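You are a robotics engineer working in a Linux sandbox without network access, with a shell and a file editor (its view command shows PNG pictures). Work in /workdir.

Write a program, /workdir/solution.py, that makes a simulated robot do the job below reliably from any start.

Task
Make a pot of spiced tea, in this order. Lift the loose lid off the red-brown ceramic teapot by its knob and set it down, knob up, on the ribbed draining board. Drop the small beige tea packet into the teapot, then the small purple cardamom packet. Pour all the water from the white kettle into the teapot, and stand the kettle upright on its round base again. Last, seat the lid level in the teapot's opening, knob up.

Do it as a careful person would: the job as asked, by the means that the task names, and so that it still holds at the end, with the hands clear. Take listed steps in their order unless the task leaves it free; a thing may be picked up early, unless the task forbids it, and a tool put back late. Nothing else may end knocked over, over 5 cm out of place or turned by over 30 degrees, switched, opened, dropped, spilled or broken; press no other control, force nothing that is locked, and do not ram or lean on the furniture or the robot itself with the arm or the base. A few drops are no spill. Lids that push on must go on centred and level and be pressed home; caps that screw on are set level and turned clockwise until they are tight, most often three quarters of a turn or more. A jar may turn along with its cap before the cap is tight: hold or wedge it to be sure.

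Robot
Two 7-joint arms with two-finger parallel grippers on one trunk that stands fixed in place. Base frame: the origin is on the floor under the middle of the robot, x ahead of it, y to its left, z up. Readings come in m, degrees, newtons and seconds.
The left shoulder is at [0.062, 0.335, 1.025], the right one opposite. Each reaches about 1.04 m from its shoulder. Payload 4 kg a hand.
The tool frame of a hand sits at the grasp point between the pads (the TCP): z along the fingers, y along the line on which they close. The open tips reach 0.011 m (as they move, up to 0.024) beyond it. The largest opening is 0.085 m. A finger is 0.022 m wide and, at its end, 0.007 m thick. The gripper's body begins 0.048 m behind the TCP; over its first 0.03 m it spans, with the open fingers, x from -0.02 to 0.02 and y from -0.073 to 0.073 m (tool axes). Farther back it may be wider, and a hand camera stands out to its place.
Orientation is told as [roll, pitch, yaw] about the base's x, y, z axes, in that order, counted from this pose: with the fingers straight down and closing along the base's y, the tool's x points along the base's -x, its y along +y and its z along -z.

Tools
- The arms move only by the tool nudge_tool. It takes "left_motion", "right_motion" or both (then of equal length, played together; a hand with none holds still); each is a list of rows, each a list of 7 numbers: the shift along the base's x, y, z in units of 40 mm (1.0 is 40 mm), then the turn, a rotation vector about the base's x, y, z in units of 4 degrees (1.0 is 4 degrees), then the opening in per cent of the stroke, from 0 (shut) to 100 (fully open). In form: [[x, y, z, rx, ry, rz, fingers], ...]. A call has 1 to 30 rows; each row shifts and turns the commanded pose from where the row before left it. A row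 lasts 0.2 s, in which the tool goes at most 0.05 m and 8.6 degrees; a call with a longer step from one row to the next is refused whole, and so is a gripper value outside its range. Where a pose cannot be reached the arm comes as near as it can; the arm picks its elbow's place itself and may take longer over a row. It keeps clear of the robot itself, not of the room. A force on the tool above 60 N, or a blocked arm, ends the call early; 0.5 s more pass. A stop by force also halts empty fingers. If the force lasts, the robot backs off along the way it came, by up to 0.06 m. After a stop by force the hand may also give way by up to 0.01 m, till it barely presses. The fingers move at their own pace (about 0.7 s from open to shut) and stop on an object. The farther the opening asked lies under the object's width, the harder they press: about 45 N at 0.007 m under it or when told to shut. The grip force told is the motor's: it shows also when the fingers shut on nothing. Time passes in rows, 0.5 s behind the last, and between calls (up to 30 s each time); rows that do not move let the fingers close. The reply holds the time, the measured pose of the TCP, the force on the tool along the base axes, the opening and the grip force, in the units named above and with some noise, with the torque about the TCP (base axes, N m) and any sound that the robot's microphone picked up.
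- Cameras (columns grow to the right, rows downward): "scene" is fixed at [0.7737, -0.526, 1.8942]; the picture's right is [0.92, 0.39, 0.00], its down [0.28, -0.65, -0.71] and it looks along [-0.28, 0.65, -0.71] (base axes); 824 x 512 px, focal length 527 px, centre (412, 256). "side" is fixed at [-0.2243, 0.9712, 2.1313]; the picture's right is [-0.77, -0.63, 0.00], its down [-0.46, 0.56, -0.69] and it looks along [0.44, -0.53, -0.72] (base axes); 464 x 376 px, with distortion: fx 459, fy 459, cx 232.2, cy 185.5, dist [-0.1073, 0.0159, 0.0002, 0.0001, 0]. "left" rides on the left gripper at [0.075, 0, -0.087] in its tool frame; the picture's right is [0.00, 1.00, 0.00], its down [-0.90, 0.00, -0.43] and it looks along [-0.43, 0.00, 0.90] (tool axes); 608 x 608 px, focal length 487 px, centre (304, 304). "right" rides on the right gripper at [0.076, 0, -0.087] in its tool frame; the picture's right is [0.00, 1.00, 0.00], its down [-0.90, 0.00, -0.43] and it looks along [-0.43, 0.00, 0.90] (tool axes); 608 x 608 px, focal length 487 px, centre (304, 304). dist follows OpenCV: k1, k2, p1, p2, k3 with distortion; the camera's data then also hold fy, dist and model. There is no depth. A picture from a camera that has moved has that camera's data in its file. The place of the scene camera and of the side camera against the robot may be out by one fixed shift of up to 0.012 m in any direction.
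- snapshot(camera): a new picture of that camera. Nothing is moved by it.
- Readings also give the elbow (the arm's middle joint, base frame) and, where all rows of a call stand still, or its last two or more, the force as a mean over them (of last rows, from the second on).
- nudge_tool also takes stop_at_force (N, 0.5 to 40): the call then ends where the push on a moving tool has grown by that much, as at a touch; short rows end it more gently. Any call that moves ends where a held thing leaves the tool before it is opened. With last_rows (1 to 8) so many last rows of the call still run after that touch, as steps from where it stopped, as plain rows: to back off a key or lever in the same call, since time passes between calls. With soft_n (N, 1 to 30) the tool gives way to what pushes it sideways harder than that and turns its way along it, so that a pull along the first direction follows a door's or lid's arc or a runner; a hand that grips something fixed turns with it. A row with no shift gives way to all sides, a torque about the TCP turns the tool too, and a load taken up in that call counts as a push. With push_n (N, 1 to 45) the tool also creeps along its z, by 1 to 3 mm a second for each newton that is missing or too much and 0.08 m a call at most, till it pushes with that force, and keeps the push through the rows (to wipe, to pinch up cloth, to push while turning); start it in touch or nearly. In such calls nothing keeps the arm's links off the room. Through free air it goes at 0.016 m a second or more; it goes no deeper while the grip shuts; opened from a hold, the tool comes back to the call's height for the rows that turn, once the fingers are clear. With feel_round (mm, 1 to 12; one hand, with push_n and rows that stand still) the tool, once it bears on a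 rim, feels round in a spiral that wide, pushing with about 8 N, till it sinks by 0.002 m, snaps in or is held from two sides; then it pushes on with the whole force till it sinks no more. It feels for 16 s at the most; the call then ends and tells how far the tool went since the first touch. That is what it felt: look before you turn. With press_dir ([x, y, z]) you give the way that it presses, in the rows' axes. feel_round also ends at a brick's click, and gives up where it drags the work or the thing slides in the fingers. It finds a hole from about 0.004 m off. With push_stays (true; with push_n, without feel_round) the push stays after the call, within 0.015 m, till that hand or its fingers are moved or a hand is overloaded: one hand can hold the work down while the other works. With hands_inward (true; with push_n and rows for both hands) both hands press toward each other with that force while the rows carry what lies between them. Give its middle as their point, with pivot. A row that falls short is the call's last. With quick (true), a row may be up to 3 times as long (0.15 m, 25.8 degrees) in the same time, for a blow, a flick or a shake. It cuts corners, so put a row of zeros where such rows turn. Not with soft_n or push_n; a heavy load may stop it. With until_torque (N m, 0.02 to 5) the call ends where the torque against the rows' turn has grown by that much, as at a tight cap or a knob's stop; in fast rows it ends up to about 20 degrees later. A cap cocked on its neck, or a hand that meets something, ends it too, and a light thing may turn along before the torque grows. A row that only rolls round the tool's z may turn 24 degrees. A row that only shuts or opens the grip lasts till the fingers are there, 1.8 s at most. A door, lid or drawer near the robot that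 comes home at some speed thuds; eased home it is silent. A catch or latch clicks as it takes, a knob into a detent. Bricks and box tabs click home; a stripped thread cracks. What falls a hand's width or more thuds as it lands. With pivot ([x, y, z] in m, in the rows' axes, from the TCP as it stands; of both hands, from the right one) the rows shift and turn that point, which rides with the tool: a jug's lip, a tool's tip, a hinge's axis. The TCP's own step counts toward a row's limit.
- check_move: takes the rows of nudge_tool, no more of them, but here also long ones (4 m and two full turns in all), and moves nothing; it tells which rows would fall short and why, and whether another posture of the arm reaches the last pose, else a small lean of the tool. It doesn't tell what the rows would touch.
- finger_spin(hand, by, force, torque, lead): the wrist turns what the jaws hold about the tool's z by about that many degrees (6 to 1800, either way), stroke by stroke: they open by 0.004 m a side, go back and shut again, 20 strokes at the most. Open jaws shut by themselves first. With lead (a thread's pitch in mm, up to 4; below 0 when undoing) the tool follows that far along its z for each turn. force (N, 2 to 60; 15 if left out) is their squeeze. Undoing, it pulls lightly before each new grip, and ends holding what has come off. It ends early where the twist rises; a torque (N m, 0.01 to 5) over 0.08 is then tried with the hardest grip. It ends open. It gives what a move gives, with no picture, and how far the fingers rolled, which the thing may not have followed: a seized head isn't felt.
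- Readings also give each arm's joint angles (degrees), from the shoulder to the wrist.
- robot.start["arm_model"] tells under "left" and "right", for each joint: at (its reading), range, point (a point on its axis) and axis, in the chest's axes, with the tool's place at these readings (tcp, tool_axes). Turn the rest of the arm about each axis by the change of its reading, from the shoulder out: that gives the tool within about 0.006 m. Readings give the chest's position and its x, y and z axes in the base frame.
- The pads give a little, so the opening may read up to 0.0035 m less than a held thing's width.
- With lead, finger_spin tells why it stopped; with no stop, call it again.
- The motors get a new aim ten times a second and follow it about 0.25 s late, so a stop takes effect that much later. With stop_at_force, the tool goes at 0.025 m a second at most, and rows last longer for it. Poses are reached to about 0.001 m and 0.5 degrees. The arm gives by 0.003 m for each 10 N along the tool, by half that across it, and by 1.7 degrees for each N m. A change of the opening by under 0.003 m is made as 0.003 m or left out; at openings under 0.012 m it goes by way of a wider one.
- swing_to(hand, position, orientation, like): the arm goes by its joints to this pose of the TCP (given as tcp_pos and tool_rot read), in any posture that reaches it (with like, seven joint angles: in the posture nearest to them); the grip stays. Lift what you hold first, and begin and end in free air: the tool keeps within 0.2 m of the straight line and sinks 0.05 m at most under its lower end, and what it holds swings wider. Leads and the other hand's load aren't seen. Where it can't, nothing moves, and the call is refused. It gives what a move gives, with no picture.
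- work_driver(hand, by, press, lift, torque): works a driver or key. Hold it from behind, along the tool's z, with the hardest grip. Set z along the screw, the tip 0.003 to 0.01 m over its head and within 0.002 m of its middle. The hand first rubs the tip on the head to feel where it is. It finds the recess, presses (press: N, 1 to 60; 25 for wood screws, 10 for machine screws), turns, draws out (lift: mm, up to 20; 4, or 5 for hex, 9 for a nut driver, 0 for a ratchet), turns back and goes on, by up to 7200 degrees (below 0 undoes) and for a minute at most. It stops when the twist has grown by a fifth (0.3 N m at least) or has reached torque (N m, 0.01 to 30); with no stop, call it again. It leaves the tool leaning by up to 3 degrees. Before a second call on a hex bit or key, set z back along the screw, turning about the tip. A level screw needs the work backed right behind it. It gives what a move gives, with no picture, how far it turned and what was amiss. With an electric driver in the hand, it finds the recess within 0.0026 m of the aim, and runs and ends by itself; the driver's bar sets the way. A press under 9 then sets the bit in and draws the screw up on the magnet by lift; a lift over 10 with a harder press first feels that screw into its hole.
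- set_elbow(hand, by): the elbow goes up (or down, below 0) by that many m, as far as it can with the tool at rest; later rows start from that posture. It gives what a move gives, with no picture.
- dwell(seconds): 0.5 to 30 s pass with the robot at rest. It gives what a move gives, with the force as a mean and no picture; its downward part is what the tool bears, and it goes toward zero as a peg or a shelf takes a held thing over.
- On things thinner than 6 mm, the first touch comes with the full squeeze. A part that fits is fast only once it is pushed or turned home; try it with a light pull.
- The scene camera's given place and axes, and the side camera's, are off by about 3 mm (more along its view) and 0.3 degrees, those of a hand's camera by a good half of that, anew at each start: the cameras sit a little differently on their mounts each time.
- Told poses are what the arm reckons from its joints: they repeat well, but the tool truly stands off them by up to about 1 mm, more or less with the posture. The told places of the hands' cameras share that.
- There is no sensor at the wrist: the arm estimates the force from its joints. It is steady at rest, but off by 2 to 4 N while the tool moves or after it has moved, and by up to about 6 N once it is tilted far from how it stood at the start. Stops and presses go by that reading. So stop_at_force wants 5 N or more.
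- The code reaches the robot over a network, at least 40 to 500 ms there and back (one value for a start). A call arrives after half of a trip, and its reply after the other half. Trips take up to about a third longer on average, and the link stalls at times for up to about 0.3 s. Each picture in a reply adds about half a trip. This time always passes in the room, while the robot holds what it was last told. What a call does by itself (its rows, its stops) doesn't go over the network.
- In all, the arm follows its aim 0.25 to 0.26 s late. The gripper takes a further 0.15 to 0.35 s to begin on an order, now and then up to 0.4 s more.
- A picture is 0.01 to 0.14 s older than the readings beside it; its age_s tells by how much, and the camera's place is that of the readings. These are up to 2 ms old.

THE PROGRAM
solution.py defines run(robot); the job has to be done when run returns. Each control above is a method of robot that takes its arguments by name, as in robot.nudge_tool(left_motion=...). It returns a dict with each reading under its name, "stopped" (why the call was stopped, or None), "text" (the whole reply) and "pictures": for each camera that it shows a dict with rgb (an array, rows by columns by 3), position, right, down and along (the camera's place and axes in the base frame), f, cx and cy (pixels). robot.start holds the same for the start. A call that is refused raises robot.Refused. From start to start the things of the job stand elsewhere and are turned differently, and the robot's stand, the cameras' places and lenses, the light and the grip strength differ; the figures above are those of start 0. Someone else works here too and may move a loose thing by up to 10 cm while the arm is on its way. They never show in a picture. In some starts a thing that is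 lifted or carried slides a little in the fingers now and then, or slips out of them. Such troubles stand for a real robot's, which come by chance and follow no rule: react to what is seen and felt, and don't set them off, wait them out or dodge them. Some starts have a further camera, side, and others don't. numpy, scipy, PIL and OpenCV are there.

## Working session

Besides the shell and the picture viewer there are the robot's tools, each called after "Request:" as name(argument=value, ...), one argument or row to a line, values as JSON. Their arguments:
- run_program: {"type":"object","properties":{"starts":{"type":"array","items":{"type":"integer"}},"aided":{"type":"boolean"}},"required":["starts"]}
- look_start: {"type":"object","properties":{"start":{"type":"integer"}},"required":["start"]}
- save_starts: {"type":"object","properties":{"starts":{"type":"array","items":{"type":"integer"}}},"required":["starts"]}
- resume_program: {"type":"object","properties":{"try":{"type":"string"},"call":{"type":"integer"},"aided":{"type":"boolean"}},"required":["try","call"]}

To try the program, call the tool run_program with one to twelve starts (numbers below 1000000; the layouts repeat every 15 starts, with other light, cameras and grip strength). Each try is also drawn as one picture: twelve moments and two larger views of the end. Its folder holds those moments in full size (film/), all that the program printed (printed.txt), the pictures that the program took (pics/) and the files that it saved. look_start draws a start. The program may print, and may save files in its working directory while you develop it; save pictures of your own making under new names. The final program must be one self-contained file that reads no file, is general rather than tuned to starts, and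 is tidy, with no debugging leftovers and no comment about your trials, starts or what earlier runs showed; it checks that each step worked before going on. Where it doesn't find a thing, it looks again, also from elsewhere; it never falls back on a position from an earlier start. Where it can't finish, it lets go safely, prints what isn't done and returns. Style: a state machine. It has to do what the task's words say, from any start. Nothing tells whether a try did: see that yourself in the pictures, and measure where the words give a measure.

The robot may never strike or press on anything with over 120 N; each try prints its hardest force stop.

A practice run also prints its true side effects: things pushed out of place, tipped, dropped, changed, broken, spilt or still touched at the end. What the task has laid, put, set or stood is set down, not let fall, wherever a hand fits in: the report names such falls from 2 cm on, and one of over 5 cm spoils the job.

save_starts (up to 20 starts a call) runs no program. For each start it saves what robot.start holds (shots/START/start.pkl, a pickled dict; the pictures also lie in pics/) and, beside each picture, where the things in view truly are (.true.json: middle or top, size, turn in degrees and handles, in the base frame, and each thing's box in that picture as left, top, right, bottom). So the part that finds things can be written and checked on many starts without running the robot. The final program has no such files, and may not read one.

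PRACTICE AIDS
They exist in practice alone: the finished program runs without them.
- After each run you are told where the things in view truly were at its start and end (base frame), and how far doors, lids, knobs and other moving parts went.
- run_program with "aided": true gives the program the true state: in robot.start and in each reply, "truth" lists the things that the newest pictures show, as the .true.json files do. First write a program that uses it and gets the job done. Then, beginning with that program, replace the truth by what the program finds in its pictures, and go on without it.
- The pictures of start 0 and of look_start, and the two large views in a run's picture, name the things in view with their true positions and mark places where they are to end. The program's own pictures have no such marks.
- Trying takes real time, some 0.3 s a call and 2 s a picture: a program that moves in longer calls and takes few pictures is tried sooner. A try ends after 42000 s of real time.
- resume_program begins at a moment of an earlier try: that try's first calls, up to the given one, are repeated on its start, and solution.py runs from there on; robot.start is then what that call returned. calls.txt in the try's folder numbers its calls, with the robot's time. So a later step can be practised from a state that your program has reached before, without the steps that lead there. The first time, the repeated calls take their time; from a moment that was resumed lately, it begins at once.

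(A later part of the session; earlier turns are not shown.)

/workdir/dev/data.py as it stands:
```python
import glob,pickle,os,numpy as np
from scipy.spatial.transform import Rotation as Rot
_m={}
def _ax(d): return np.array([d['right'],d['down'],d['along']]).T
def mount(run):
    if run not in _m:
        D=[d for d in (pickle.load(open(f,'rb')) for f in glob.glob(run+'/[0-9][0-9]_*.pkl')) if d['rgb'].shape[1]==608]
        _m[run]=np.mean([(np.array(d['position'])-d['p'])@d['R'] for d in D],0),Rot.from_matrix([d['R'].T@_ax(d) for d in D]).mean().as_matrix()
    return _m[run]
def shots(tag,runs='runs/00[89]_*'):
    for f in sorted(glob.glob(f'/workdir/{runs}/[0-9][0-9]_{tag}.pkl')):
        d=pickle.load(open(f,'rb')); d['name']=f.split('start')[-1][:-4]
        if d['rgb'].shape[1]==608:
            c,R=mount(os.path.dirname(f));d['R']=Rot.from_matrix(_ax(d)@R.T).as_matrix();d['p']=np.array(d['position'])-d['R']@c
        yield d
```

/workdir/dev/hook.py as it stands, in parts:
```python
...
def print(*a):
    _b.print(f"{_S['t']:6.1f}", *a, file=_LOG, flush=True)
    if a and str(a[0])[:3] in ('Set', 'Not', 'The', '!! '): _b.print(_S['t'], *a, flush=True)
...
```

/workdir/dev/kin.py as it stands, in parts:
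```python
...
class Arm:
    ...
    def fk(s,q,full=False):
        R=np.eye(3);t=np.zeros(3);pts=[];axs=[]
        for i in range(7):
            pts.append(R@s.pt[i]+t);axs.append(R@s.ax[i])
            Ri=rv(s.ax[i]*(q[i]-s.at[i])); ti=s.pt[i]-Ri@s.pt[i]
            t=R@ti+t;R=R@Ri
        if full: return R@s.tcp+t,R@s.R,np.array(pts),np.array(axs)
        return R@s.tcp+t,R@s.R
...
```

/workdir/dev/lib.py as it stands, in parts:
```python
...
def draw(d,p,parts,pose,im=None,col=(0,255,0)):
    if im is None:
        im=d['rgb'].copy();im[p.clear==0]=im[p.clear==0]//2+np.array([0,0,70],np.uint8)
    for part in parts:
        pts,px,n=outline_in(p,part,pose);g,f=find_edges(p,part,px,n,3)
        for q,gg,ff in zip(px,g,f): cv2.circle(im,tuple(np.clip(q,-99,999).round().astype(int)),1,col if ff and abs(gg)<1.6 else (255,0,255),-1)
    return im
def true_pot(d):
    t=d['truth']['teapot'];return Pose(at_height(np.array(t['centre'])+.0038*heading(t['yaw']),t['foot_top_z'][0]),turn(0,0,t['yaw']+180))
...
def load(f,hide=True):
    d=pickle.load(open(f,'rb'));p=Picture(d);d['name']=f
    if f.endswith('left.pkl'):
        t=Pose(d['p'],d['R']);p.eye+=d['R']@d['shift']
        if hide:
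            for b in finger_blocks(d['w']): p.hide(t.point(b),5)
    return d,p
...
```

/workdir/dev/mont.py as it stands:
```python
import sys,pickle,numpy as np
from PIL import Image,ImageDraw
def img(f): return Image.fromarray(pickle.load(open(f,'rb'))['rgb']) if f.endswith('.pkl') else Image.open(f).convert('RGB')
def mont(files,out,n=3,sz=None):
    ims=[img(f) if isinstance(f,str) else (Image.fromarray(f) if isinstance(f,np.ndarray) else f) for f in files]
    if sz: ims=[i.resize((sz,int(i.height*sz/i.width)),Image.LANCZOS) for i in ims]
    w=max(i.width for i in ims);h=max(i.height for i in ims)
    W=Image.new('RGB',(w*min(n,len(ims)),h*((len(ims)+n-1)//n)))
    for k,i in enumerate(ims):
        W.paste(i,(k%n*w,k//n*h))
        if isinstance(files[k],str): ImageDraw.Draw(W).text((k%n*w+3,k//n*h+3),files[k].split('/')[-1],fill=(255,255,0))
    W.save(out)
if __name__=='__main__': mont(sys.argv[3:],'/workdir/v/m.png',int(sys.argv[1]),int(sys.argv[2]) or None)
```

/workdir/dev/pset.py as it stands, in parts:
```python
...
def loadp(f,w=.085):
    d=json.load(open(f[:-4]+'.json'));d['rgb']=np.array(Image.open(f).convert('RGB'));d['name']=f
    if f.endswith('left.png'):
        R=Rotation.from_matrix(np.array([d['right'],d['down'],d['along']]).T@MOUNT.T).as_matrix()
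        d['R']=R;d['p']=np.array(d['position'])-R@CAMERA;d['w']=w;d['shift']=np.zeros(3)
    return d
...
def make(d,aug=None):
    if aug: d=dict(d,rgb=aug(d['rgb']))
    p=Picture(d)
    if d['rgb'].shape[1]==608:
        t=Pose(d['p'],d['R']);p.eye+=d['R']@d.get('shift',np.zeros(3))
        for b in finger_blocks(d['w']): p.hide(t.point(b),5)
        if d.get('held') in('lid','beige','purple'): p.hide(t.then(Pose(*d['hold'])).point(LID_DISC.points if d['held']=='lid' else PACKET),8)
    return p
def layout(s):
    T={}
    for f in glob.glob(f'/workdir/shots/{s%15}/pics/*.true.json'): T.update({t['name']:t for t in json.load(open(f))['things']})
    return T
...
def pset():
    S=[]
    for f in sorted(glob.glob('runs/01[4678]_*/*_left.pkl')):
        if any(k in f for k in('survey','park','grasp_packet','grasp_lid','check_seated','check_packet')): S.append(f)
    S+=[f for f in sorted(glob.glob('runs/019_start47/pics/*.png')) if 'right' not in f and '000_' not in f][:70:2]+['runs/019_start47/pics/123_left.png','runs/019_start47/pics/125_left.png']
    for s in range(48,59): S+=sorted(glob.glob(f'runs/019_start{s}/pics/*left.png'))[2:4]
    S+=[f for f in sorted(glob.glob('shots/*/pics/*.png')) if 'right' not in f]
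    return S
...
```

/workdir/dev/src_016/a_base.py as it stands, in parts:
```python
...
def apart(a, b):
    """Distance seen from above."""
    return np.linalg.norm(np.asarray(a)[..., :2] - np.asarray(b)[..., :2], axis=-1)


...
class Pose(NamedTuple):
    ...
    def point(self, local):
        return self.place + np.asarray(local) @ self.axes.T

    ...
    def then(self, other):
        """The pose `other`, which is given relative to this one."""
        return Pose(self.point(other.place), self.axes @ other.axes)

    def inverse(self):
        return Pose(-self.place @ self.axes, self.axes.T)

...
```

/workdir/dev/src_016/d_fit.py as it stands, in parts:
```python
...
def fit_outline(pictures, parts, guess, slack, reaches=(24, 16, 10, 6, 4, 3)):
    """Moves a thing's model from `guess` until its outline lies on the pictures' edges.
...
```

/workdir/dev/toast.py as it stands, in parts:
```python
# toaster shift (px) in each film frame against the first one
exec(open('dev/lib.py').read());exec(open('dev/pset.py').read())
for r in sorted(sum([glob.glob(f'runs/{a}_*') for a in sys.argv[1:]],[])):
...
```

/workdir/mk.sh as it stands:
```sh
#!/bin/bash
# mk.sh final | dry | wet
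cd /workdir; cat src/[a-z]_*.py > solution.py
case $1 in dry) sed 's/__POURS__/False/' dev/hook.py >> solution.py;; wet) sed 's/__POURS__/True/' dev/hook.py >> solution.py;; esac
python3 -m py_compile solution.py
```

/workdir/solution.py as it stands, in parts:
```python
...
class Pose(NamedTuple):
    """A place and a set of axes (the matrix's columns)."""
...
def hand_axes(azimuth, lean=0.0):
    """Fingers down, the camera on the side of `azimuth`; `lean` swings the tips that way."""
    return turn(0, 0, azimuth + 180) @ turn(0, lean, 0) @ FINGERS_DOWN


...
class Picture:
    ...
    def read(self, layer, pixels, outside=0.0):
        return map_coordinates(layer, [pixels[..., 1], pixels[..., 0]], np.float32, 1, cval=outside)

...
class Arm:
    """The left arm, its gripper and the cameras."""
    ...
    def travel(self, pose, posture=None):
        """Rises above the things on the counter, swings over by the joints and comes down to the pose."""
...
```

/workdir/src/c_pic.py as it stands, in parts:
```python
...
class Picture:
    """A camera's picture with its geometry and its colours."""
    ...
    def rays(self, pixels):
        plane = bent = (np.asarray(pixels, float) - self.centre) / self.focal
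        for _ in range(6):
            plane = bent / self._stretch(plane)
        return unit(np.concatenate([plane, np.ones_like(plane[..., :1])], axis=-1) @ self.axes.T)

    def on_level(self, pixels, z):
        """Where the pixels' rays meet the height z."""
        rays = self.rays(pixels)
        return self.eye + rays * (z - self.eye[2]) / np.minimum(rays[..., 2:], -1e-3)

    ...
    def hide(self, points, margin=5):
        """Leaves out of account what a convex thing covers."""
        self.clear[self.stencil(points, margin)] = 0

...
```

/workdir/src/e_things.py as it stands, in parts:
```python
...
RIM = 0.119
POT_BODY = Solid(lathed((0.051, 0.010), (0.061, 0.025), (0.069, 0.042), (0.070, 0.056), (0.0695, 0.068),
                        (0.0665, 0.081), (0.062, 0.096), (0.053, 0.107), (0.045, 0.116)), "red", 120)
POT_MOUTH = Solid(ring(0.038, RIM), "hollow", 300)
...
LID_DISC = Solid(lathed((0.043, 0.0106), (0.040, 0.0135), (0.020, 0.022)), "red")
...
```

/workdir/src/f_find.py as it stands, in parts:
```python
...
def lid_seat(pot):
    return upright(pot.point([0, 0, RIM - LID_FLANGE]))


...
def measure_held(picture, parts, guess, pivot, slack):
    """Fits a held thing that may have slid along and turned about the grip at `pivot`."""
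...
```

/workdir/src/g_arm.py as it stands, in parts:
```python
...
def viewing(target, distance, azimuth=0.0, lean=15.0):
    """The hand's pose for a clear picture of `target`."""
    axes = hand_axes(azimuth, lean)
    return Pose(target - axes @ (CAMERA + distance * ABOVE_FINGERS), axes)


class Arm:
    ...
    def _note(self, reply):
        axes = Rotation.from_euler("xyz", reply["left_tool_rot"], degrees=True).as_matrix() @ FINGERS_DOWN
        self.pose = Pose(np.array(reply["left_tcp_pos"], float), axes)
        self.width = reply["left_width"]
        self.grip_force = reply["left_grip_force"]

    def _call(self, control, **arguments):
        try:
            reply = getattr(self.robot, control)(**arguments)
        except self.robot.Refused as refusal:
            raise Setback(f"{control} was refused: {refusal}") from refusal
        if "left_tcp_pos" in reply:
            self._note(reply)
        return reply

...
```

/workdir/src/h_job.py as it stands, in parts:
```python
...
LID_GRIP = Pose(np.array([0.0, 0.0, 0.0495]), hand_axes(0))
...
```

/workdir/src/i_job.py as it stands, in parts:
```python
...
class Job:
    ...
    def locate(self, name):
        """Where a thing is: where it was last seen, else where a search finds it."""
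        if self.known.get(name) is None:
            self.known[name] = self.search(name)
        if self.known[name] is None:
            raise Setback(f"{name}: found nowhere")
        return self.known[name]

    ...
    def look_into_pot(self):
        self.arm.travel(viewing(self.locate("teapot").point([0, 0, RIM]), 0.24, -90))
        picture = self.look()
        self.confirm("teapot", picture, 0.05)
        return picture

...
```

View /workdir/v/a.png

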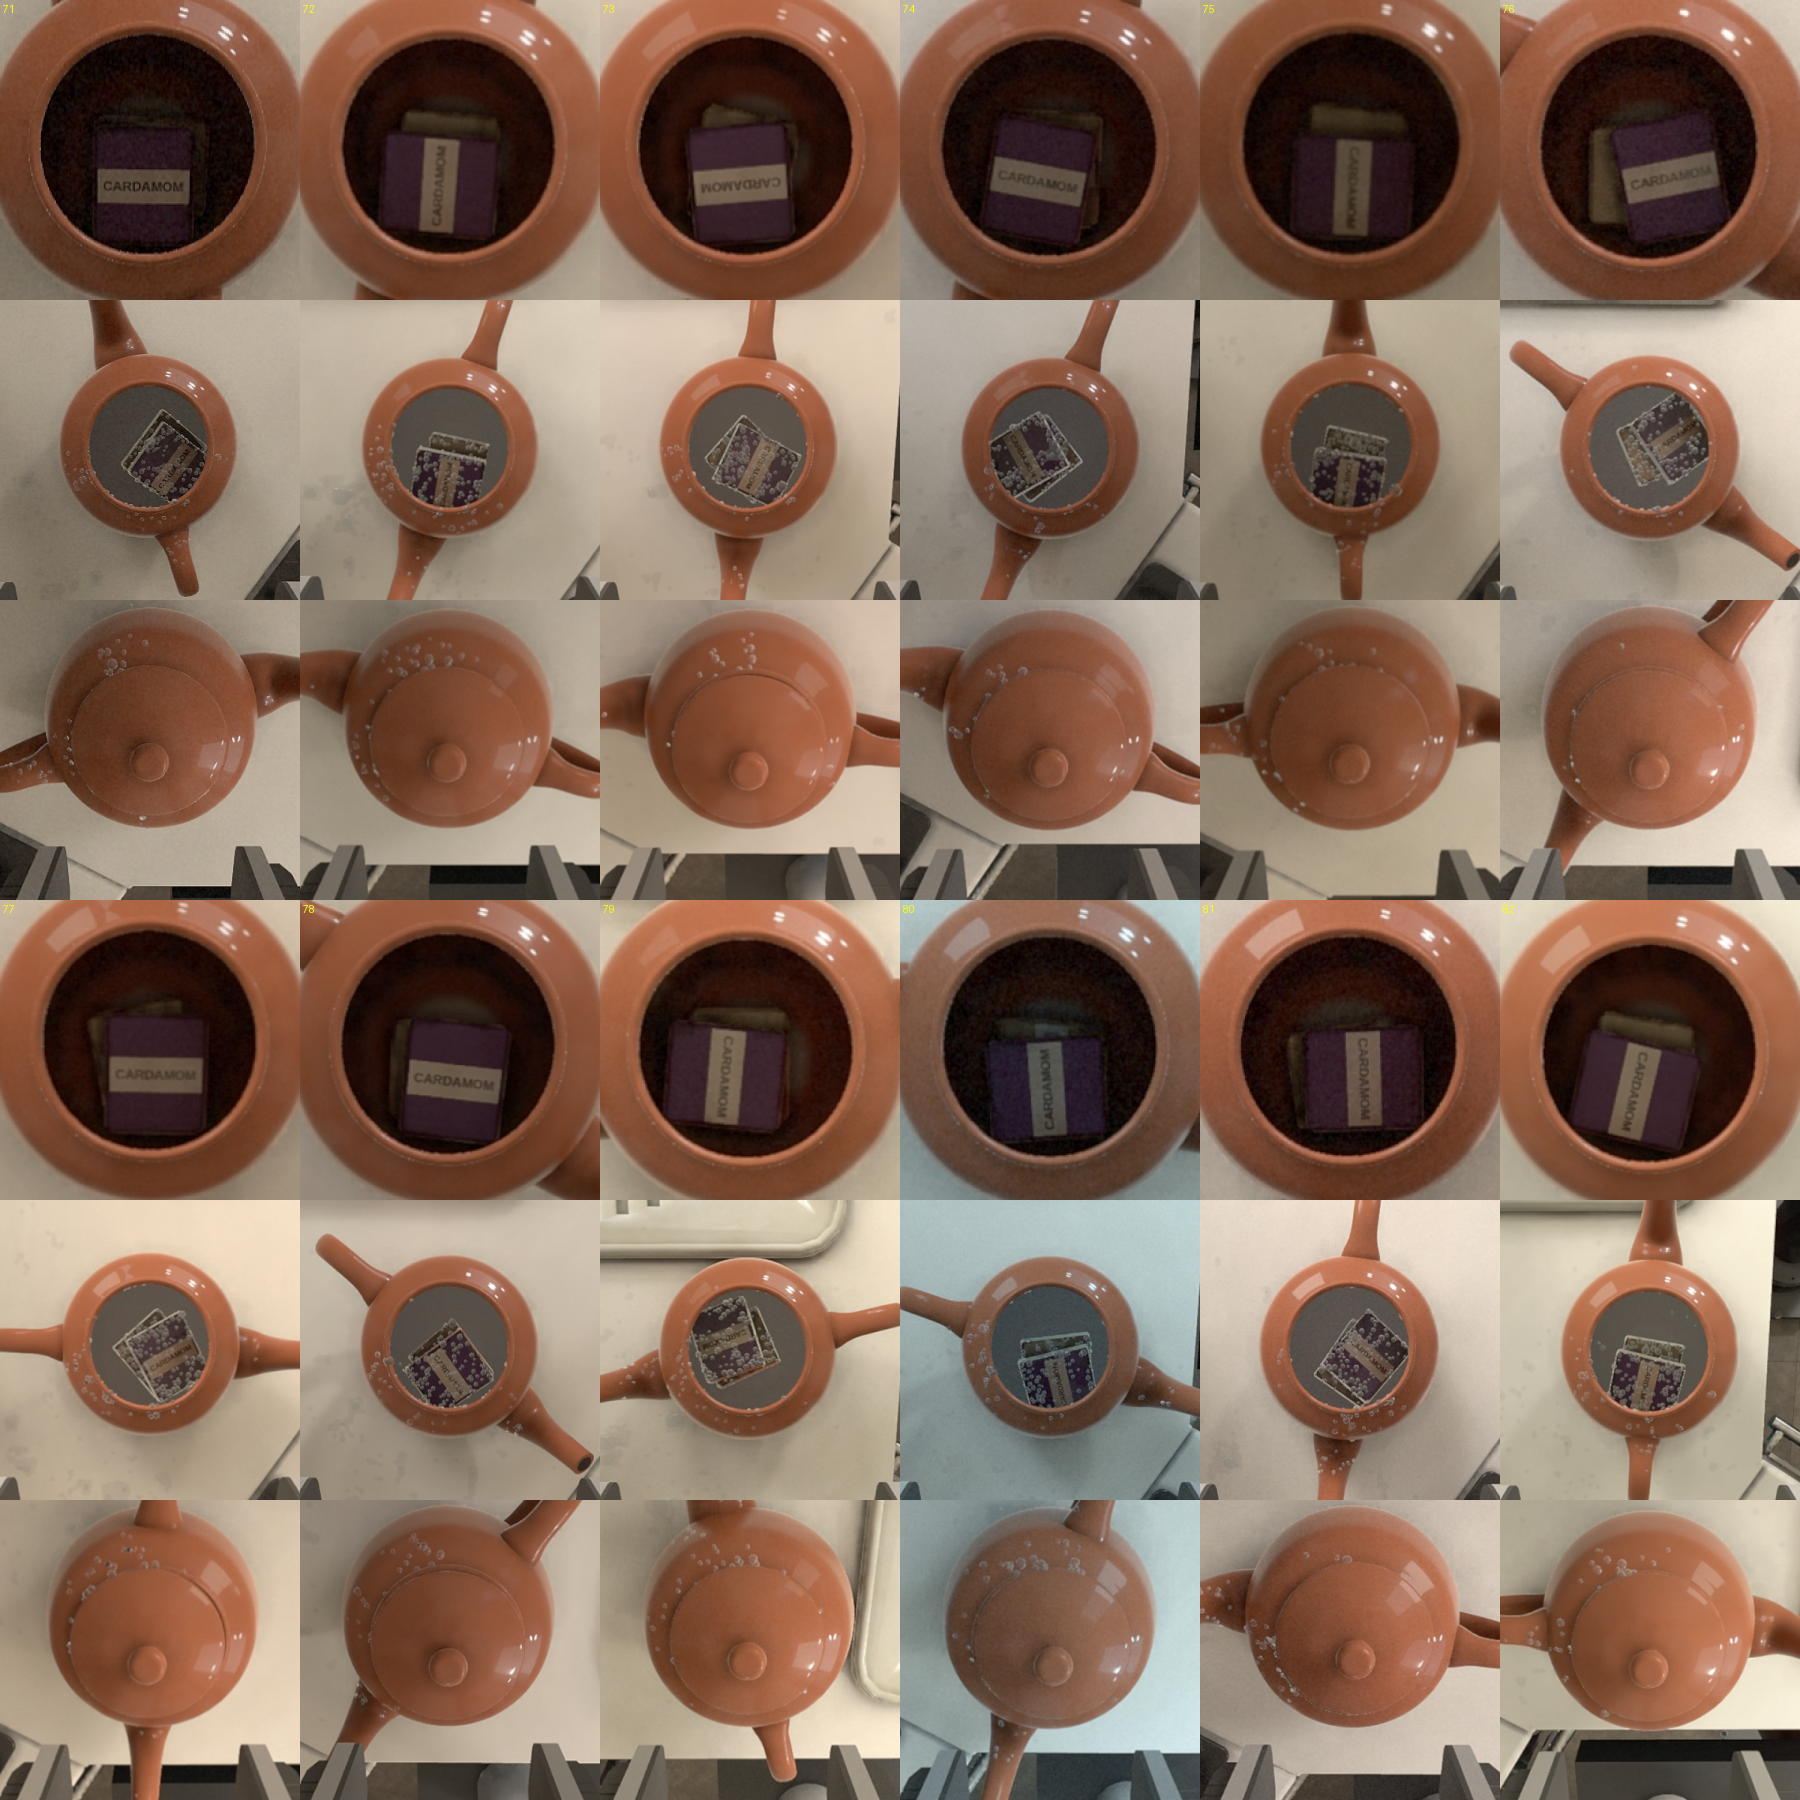

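```bash
cd /workdir && cat > dev/t64.py <<'E'
exec(open('dev/lib.py').read());exec(open('dev/pset.py').read())
np.set_printoptions(precision=4)
D=[loadp(f) for f in sorted(glob.glob('runs/031_start75/pics/*left.png'))]
print(D[-7]['p'],D[-6]['p'])
open('dev/p75.txt','w').write(repr([float(x) for x in D[-6]['p']]))
for f in sorted(glob.glob('runs/031_start76/pics/*left.png'))[-5:]: print(f,loadp(f)['p'])
E
python3 dev/t64.py; ./mk.sh final; cat >> solution.py <<E


def run(robot):
    keys = ("time_s", "left_tcp_pos", "left_tool_rot", "left_contact_force", "left_wrist_torque", "left_joint angles", "left_elbow", "stopped")
    def show(r): print([r.get(k) for k in keys])
    show(robot.start)
    arm = Arm(robot); c0 = arm._call
    def c(control, **kw):
        r = c0(control, **kw); print(control, {k: v for k, v in kw.items() if k != 'left_motion'}); show(r); print('   ', [l for l in r['text'].split('\n') if ':' not in l[:24]][:4]); return r
    arm._call = c
    try: arm.travel(Pose(np.array($(cat dev/p75.txt)), hand_axes(0)))
    except Setback as s: print('setback', s)
    for cam in arm.fixed_cameras + ['left']: robot.snapshot(camera=cam)
    print([(j['range']) for j in robot.start.get('arm_model', {}).get('left', {}).get('joints', [])])
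E
python3 -m py_compile solution.py; grep -h "swing" runs/023_start*/log.txt runs/017_*/log.txt runs/016_*/log.txt | wc -l; grep -l blocked runs/*/printed.txt
```

```text
[0.3966 0.5496 1.167 ] [0.5283 0.0978 1.0695]
runs/031_start76/pics/169_left.png [0.4187 0.4622 1.1555]
runs/031_start76/pics/173_left.png [0.4638 0.461  1.0728]
runs/031_start76/pics/178_left.png [0.4183 0.4598 1.1563]
runs/031_start76/pics/182_left.png [0.463  0.4606 1.0725]
runs/031_start76/pics/186_left.png [0.4636 0.4604 1.1703]
390
runs/031_start75/printed.txt
```

Request:
resume_program(
  try="031_start75",
  call=149,
)

```text
start 75: the program ran to its end; ended at 296 s after 3 calls; force stops 0; side effects: none; picture: runs/032_start75/film.png
truly, at the start (base frame, m): teapot lid middle [0.396, 0.494, 1.039], turned 90.0 degrees; draining board top [0.5, 0.085, 0.918], turned 0.0 degrees; assam packet middle [0.426, 0.003, 0.925], turned 58.0 degrees; teapot middle [0.396, 0.49, 0.969], turned 90.0 degrees; cardamom packet middle [0.372, 0.168, 0.925], turned -114.0 degrees; kettle middle [0.69, 0.623, 1.024], turned -60.0 degrees; tap spout middle [0.636, -0.211, 1.179], turned to 0.0 degrees (shut 0.0, open 72.0); cold tap middle [0.713, -0.285, 0.966], turned to 0.0 degrees (shut 0.0, open 80.0); gas hob front left knob middle [0.234, 0.665, 0.93], turned to 0.0 degrees (shut 0.0, open 160.0); hot tap middle [0.713, -0.155, 0.966], turned to 0.0 degrees (shut 0.0, open 80.0); sink plug middle [0.68, -0.11, 0.933], turned 0.0 degrees; kettle lid middle [0.677, 0.648, 1.125], turned to -0.0 degrees (shut 0.0, open 82.0)
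truly, at the end (base frame, m): teapot lid middle [0.529, 0.098, 0.938], turned 90.0 degrees; draining board top [0.5, 0.085, 0.918], turned 0.0 degrees; assam packet middle [0.396, 0.506, 0.944], turned -13.0 degrees; teapot middle [0.396, 0.49, 0.969], turned 90.0 degrees; cardamom packet middle [0.399, 0.521, 0.955], turned 81.0 degrees; kettle middle [0.691, 0.624, 1.024], turned -60.0 degrees; tap spout middle [0.636, -0.211, 1.179], turned to 0.0 degrees (shut 0.0, open 72.0); sink plug middle [0.68, -0.11, 0.933], turned 0.0 degrees; toaster lever middle [0.705, 0.339, 1.032], slid to -0.0 (shut 0.0, open 0.068); toaster cord middle [0.808, 0.22, 1.014]; corner cupboard drawer middle [0.417, 0.205, 0.796], slid to 0.0 (shut 0.0, open 0.39); toaster browning dial middle [0.735, 0.302, 0.944], turned to 100.0 degrees (shut 0.0, open 250.0); hot tap middle [0.713, -0.155, 0.966], turned to 0.0 degrees (shut 0.0, open 80.0); toaster middle [0.705, 0.367, 0.995], turned 0.0 degrees; toaster plug middle [0.821, 0.221, 1.2], turned -90.0 degrees; drainer socket second switch middle [0.832, 0.221, 1.241], turned to 20.0 degrees (shut 0.0, open 20.0)
truly, parts that move: tap spout turns from 0 (shut) to 72 (open) degrees: 0 at the start, 0 to 0 on the way, 0 at the end; cold tap turns from 0 (shut) to 80 (open) degrees: 0 at the start, 0 to 0 on the way, 0 at the end; gas hob front left knob turns from 0 (shut) to 160 (open) degrees: 0 at the start, 0 to 0 on the way, 0 at the end; hot tap turns from 0 (shut) to 80 (open) degrees: 0 at the start, 0 to 0 on the way, 0 at the end; kettle lid turns from 0 (shut) to 82 (open) degrees: -0 at the start, -0 to -0 on the way, -0 at the end; kettle switch turns from 0 (shut) to 14 (open) degrees: 0 at the start, 0 to 0 on the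 way, 0 at the end; toaster lever slides from 0 (shut) to 68 (open) mm: -0 at the start, -0 to -0 on the way, -0 at the end; gas hob back left knob turns from 0 (shut) to 160 (open) degrees: 0 at the start, 0 to 0 on the way, 0 at the end
[285.5, [0.3968, 0.5502, 1.1657], [0.1, 15.1, 90.1], [0.3, 1.8, -1.0], [-0.28, 0.22, -0.01], [-61.2, 22.6, -33.1, 61.8, -1.0, 106.6, 119.0], [0.1308, 0.4719, 1.415], None]
swing_to {'hand': 'left', 'position': [0.5282945339774363, 0.09777563876058794, 1.1600000000000001], 'orientation': [0.0, 0.0, 180.0], 'like': [26.9644251355887, 20.0, 0.0, 90.0, 0.0, 70.0, -26.96442513558867]}
[293.7, [0.5281, 0.0979, 1.1598], [0.2, -0.1, 179.8], [0.4, 2.0, -1.0], [-0.31, 0.4, 0.03], [27.5, 31.5, 3.4, 42.6, -2.1, 105.9, -24.9], [0.2579, 0.233, 1.3828], None]
    ['the left forearm leant on something, up to 18 N']
nudge_tool {}
[295.4, [0.5279, 0.0979, 1.0703], [0.0, 0.2, -179.7], [0.9, 2.5, -1.7], [-0.48, 0.33, 0.01], [27.9, 29.4, 3.1, 62.6, -1.5, 87.8, -25.5], [0.246, 0.2381, 1.3911], None]
    ["left joints allow a turn about the tool's z of: [220.0, -170.0]"]
[]
```

```bash
cd /workdir && ./mk.sh final && md5sum solution.py dev/final_031.py
```

```text
a8858e9137957f94077f086d0c19c8bb  solution.py
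a8858e9137957f94077f086d0c19c8bb  dev/final_031.py
```

```bash
cd /workdir && python3 - <<'E'
import json,glob,pickle
T={}
for f in glob.glob('shots/0/pics/*.true.json')+glob.glob('start0/pics/*.true.json'):
    for t in json.load(open(f))['things']: T[t['name']]=t
print([n for n in T])
for n,t in T.items():
    if 'centre' in t and t['centre'][2]>1.28: print({k:v for k,v in t.items() if k!='box'})
N={}
for f in glob.glob('runs/023_start32/*.pkl'):
    for n,t in pickle.load(open(f,'rb'))['truth'].items():
        if t['centre'][2]>1.28: N[n]=t
for t in N.values(): print('32:',t)
s=pickle.load(open('shots/0/start.pkl','rb'));print(str(s['arm_model']['left'])[:1500])
E
ls runs/032_start75/pics | tail -6; grep -l "leant" -r runs --include=*.txt; grep -n "def fk\|arm_model" dev/*.py | head
```

```text
['teapot lid', 'draining board', 'assam packet', 'teapot', 'cardamom packet', 'kettle', 'tap spout', 'cold tap', 'hot tap', 'sink plug']
32: {'name': 'kettle lid', 'centre': [0.403, 0.298, 1.287], 'handles': [[0.414, 0.318, 1.305]], 'moves': 'turns', 'axis': [0.87, -0.49, -0.02], 'pivot': [0.376, 0.25, 1.304], 'now': -0.0, 'shut_open': [0.0, 82.0]}
{'at': [17.18, -9.66, 0.81, 71.97, 0.06, 117.49, 163.82], 'range': [[-175.0, 175.0], [-126.0, 126.0], [-175.0, 175.0], [2.0, 145.0], [-175.0, 175.0], [-117.0, 117.0], [-175.0, 175.0]], 'point': [[0.06, 0.33, -0.1284], [0.0616, 0.3351, 0.0], [0.0298, 0.3516, 0.2074], [-0.0058, 0.356, 0.4148], [0.1696, 0.298, 0.5117], [0.2596, 0.2715, 0.5609], [0.26, 0.271, 0.3934]], 'axis': [[0.0, 0.0, -1.0], [0.2954, 0.9554, 0.0], [-0.1603, 0.0495, 0.9858], [0.2819, 0.9594, -0.0024], [0.8499, -0.2486, 0.4646], [0.2815, 0.9596, -0.0014], [0.0029, -0.0023, -1.0]], 'slides': [False, False, False, False, False, False, False], 'tcp': [0.2604, 0.2706, 0.2514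], 'tool_axes': [[-1.0, 0.0028, -0.0029], [0.0029, 1.0, -0.0023], [0.0029, -0.0023, -1.0]]}
182_left.json
182_left.png
runs/032_start75/printed.txt
dev/kin.py:10:        m=start['arm_model'][hand]; c=np.array(start['chest position'])
dev/kin.py:14:    def fk(s,q,full=False):
```

```bash
cd /workdir && python3 - <<'E'
from PIL import Image
import glob
F=sorted(glob.glob('runs/032_start75/pics/*scene.png'))[-1:]+sorted(glob.glob('runs/031_start75/film/10_*'))
ims=[Image.open(f).convert('RGB').resize((700,436)) for f in F]
o=Image.new('RGB',(1400,436));[o.paste(im,(700*i,0)) for i,im in enumerate(ims)];o.save('v/b.png')
E
```

```text
(no output)
```

View /workdir/v/b.png

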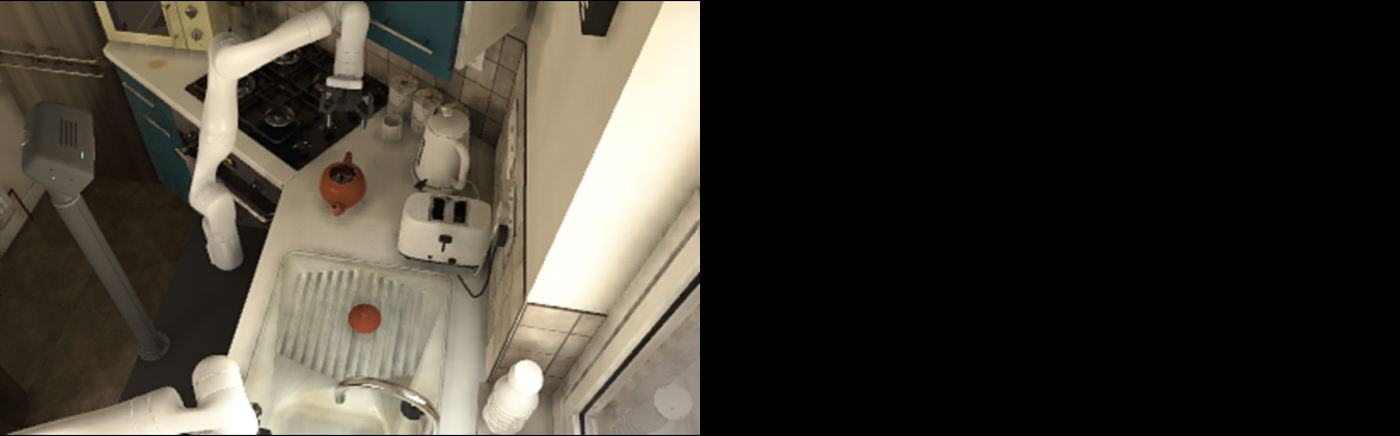

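```bash
cd /workdir && cat dev/kin.py | head -40; python3 - <<'E'
from PIL import Image,ImageDraw
import glob,json
def crop(f,b,k):
    im=Image.open(f).convert('RGB').crop(b);im=im.resize((im.width*k,im.height*k),Image.LANCZOS);im=im.point(lambda v:255*(v/255)**.7);d=ImageDraw.Draw(im)
    for x in range(b[0]//20*20+20,b[2],20): d.line([((x-b[0])*k,0),((x-b[0])*k,6)],fill=(255,255,0));d.text(((x-b[0])*k-8,7),str(x),fill=(255,255,0))
    for y in range(b[1]//20*20+20,b[3],20): d.line([(0,(y-b[1])*k),(6,(y-b[1])*k)],fill=(255,255,0));d.text((8,(y-b[1])*k-5),str(y),fill=(255,255,0))
    return im
a=crop('shots/0/pics/000_scene.png',(400,0,640,160),3);b=crop('shots/0/pics/000_side.png',(0,0,240,240),3)
o=Image.new('RGB',(1440,720));o.paste(a,(0,0));o.paste(b,(720,0));o.save('v/b.png')
E
```

```text
import numpy as np, pickle, json
from scipy.spatial.transform import Rotation as Rot
from scipy.optimize import least_squares
R0=np.diag([-1.,1,-1])
def rpy2R(rpy): return Rot.from_euler('xyz',rpy,degrees=True).as_matrix()@R0
def R2rpy(R): return Rot.from_matrix(R@R0).as_euler('xyz',degrees=True)
def rv(v): return Rot.from_rotvec(np.radians(v)).as_matrix()
class Arm:
    def __init__(s,start,hand='left'):
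        m=start['arm_model'][hand]; c=np.array(start['chest position'])
        s.at=np.array(m['at']); s.rng=np.array(m['range']); s.pt=np.array(m['point'])+c
        s.ax=np.array(m['axis']); s.ax/=np.linalg.norm(s.ax,axis=1)[:,None]
        s.tcp=np.array(m['tcp'])+c; s.R=Rot.from_matrix(np.array(m['tool_axes']).T).as_matrix()
    def fk(s,q,full=False):
        R=np.eye(3);t=np.zeros(3);pts=[];axs=[]
        for i in range(7):
            pts.append(R@s.pt[i]+t);axs.append(R@s.ax[i])
            Ri=rv(s.ax[i]*(q[i]-s.at[i])); ti=s.pt[i]-Ri@s.pt[i]
            t=R@ti+t;R=R@Ri
        if full: return R@s.tcp+t,R@s.R,np.array(pts),np.array(axs)
        return R@s.tcp+t,R@s.R
    def ik(s,p,R,q0,n=60,margin=1):
        q=np.array(q0,float)
        for it in range(n):
            P,Rr,pts,axs=s.fk(q,True)
            e=np.r_[p-P,0.3*Rot.from_matrix(R@Rr.T).as_rotvec()]
            if np.linalg.norm(e)<2e-5: break
            J=np.vstack([np.cross(axs,P-pts).T,0.3*axs.T])
            free=np.ones(7,bool)
            for _ in range(3):
                Jf=J*free
                dq=np.degrees(Jf.T@np.linalg.solve(Jf@Jf.T+1e-4*np.eye(6),e))
                m=np.abs(dq).max()
                if m>15: dq*=15/m
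                bad=((q+dq<s.rng[:,0]+margin)&(dq<0))|((q+dq>s.rng[:,1]-margin)&(dq>0))
                if not bad.any(): break
                free&=~bad
            q=np.clip(q+dq,s.rng[:,0]+margin,s.rng[:,1]-margin)
        return q,np.linalg.norm(e)
def load(i): return pickle.load(open(f'/workdir/shots/{i}/start.pkl','rb'))
```

View /workdir/v/b.png

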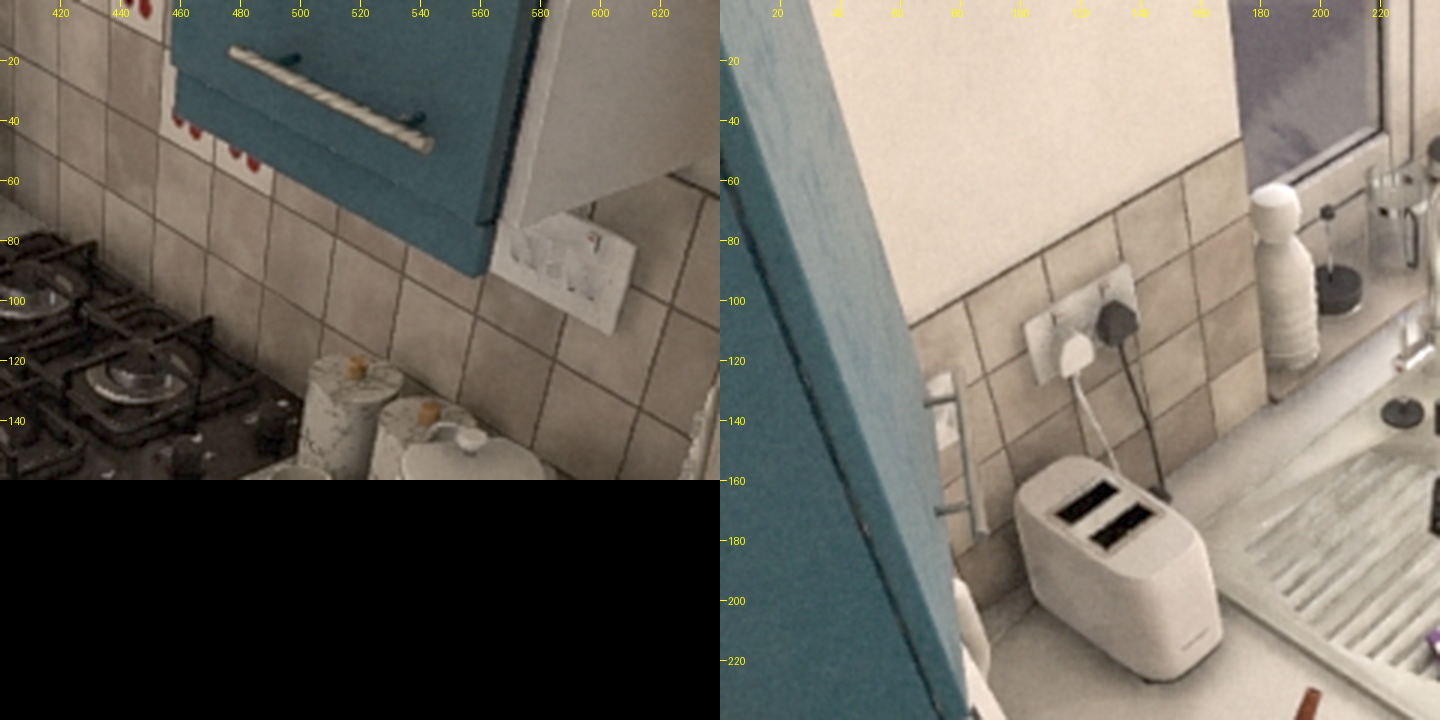

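```bash
cd /workdir && cat > dev/t65.py <<'E'
exec(open('dev/lib.py').read());exec(open('dev/pset.py').read())
np.set_printoptions(precision=3,suppress=True)
A=Picture(loadp('shots/0/pics/000_scene.png'));B=Picture(loadp('shots/0/pics/000_side.png'))
def tri(a,b):
    ra,rb=A.rays(np.array(a,float)),B.rays(np.array(b,float))
    t=np.linalg.lstsq(np.c_[ra,-rb],B.eye-A.eye,rcond=None)[0];p,q=A.eye+t[0]*ra,B.eye+t[1]*rb
    return (p+q)/2,round(float(np.linalg.norm(p-q)),3)
print('near end',tri((543,48.5),(79,123)));print('far end',tri((477,17),(87.5,178)))
print('post feet',tri((541,38),(68,134)),tri((499,19),(72,170.5)))
for z in (1.38,1.40,1.42): print(z,A.on_level(np.array([559.,74.5]),z),A.on_level(np.array([457.,22]),z))
import kin
K=kin.Arm(kin.load(0))
q0=np.array([-61.2,22.6,-33.1,61.8,-1.0,106.6,119.0]);q1=np.array([27.5,31.5,3.4,42.6,-2.1,105.9,-24.9])
for s in np.linspace(0,.6,7):
    P,R,pts,_=K.fk(q0+s*(q1-q0),True);print(round(s,1),'tcp',P,'elbow',pts[3],'wrist',pts[5])
for s in range(15):
    T=layout(s);print(s,np.array(T['draining board'].get('centre',T['draining board'].get('top')))[:2],np.array(T['teapot']['centre'])[:2],end=';  ')
E
python3 dev/t65.py; grep -h -B1 -A1 "swing" runs/023_start54/log.txt | grep "swing\|^ *[0-9.]* [A-Z]" | cut -c1-100 | sed -n '1,3p;12,40p'
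```

```text
near end (array([0.61 , 0.535, 1.438]), 0.002)
far end (array([0.439, 0.64 , 1.439]), 0.007)
post feet (array([0.595, 0.578, 1.44 ]), 0.002) (array([0.486, 0.647, 1.438]), 0.004)
1.38 [0.648 0.556 1.38 ] [0.359 0.734 1.38 ]
1.4 [0.653 0.514 1.4  ] [0.375 0.685 1.4  ]
1.42 [0.658 0.472 1.42 ] [0.391 0.636 1.42 ]
0.0 tcp [0.397 0.551 1.165] elbow [0.131 0.472 1.415] wrist [0.397 0.631 1.464]
0.1 tcp [0.428 0.522 1.164] elbow [0.156 0.464 1.412] wrist [0.436 0.598 1.464]
0.2 tcp [0.458 0.489 1.162] elbow [0.18  0.452 1.409] wrist [0.471 0.559 1.463]
0.3 tcp [0.484 0.452 1.161] elbow [0.203 0.435 1.406] wrist [0.502 0.515 1.463]
0.4 tcp [0.507 0.41  1.159] elbow [0.223 0.415 1.403] wrist [0.528 0.465 1.463]
0.5 tcp [0.525 0.365 1.158] elbow [0.24 0.39 1.4 ] wrist [0.548 0.41  1.464]
0.6 tcp [0.538 0.316 1.158] elbow [0.253 0.363 1.397] wrist [0.561 0.352 1.464]
0 [0.5   0.085] [0.396 0.49 ];  1 [0.6   0.135] [0.46  0.462];  2 [0.6   0.035] [0.46  0.401];  3 [0.5   0.085] [0.359 0.421];  4 [0.55  0.135] [0.411 0.418];  5 [0.55  0.085] [0.395 0.444];  6 [0.55  0.085] [0.426 0.467];  7 [0.6   0.035] [0.423 0.354];  8 [0.6   0.085] [0.465 0.421];  9 [0.55  0.085] [0.375 0.361];  10 [0.55  0.085] [0.438 0.447];  11 [0.6   0.085] [0.49  0.492];  12 [0.6   0.085] [0.464 0.436];  13 [0.5   0.085] [0.35 0.43];  14 [0.55  0.085] [0.389 0.474];     0.0 SURVEY
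   7.5    swing [0.4035, 0.0798, 1.2597] [ 23.  -2. -34.  80.  31.  79. -57.]
  14.6    swing [0.2932, 0.4202, 1.2428] [-54. -27.   2.  99. -27.  87.  51.]
  43.5    swing [0.3785, 0.3623, 1.1678] [-9.  1. -3. 83. -0. 96.  6.]
  69.1    swing [0.4448, 0.1793, 1.1602] [ -1.  -1. -10.  92. -18.  71.  44.]
  77.5 DROP_PACKET
  83.3    swing [0.3795, 0.3913, 1.1745] [-13.   2.  -2.  81.   0.  97. 101.]
  90.2 CHECK_PACKET
  94.7    swing [0.3811, 0.4162, 1.1656] [-49.   8. -26.  79. -10. 100. 112.]
 100.2    swing [0.4519, 0.0525, 1.16] [ 12.  22. -13.  64. -20.  94.  88.]
 108.2 DROP_PACKET
 112.2    swing [0.3808, 0.3911, 1.1739] [-11.   2.   0.  81.   0.  97. 101.]
 119.2 CHECK_PACKET
 123.6    swing [0.3806, 0.4161, 1.1656] [-48.   8. -24.  79. -11. 100. 112.]
 123.6 GRASP_KETTLE
 137.2    swing [0.5256, 0.4578, 1.2318] [ -16.   -6.  -27.  117.   82.   47. -102.]
 144.3    swing [0.7077, 0.5038, 1.1595] [ -33.   21.  -37.   99.   98.   33. -103.]
 200.8 CHECK_KETTLE
 205.8    swing [0.5252, 0.458, 1.2317] [ -13.   -6.  -24.  117.   83.   46. -103.]
 205.8 CHECK_WATER
 217.6    swing [0.381, 0.417, 1.1652] [-48.   8. -24.  79. -11. 100. 113.]
 217.6 GRASP_LID
 226.3    swing [0.5915, 0.1828, 1.1596] [ 18.  38.   9.  31.  -6. 111. -13.]
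 232.6 GRASP_LID
 235.4    swing [0.5898, 0.1935, 1.1602] [ 17.  37.   8.  33.  -5. 110. -12.]
 240.5 GRASP_LID
 242.2    swing [0.6015, 0.2138, 1.1594] [ 14.  38.   8.  31.  -5. 111. -10.]
 264.2 CHECK_SEATED_LID
 265.5    swing [0.3796, 0.3607, 1.169] [ 5.  1. 10. 83.  0. 96.  6.]
 265.5 WITHDRAW
 269.5    swing [0.2564, 0.4499, 1.2299] [-36. -16.   4.  87.  -7. 100.  38.]
 269.5 The tea is made.
```

```bash
cd /workdir && python3 - <<'E'
p='src/i_job.py';s=open(p).read()
old='''        self.arm.travel(viewing(self.locate("teapot").point([0, 0, RIM]), 0.24, -90))
'''
new='''        """A picture straight down into the teapot, with the wrist leaning away from the wall cupboard."""
        self.arm.travel(viewing(self.locate("teapot").point([0, 0, RIM]), 0.24))
'''
assert old in s; open(p,'w').write(s.replace(old,new))
p='src/g_arm.py';s=open(p).read()
old='''        if "left_tcp_pos" in reply:
            self._note(reply)
'''
new=old+'''        for line in reply.get("text", "").splitlines():
            if "leant on" in line:
                print(f"Contact during {control}: {line}")
'''
assert old in s; open(p,'w').write(s.replace(old,new))
E
cat > dev/t66.py <<'E'
exec(open('dev/lib.py').read());exec(open('dev/pset.py').read())
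out=[];ims=[]
for r in sorted(glob.glob('runs/025_*')+glob.glob('runs/031_*')):
    s=int(r.split('start')[-1]);T=true_pot({'truth':layout(s)});G=lid_seat(T).then(LID_GRIP)
    D=[loadp(f,.02) for f in sorted(glob.glob(r+'/pics/*left.png'))[-5:]]
    for d in D:
        if np.linalg.norm(d['p']-G.place)>.012: continue
        p=make(d);t=Pose(d['p'],d['R']);g=t.then(LID_GRIP.inverse())
        f=measure_held(p,[LID_DISC],g,t.place,(0.003,0.002,0.005,3,3,0));p.hide((f.pose if f.support>.6 else g).point(LID_DISC.points),8)
        f=fit_outline([p],[POT_BODY,POT_MOUTH],T,(0.004,0.004,0.001,0,0,0),(16,10,6,4,3))
        out.append(f"{s}:{f.support:.2f}/{f.seen:.2f}/{apart(f.pose.place,T.place)*1000:.0f}")
        if s in(76,61): ims.append(Image.fromarray(draw(d,p,[POT_BODY,POT_MOUTH],f.pose)).resize((400,400)))
print(' '.join(out));mont(ims,'v/b.png',3)
E
python3 dev/t66.py
```

```text
59:0.69/0.20/2 60:0.56/0.20/1 61:0.82/0.21/1 62:0.69/0.20/4 63:0.82/0.20/1 64:0.58/0.20/3 65:0.82/0.21/3 66:0.67/0.20/1 67:0.69/0.20/1 68:0.60/0.20/1 69:0.84/0.20/2 70:0.65/0.20/2 71:0.70/0.21/1 72:0.54/0.20/2 73:0.71/0.21/1 74:0.75/0.20/1 75:0.55/0.20/3 76:0.46/0.20/2 76:0.45/0.20/2 77:0.86/0.20/2 78:0.81/0.20/2 79:0.74/0.20/1 80:0.86/0.20/0 81:0.63/0.21/2 82:0.72/0.20/2
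```

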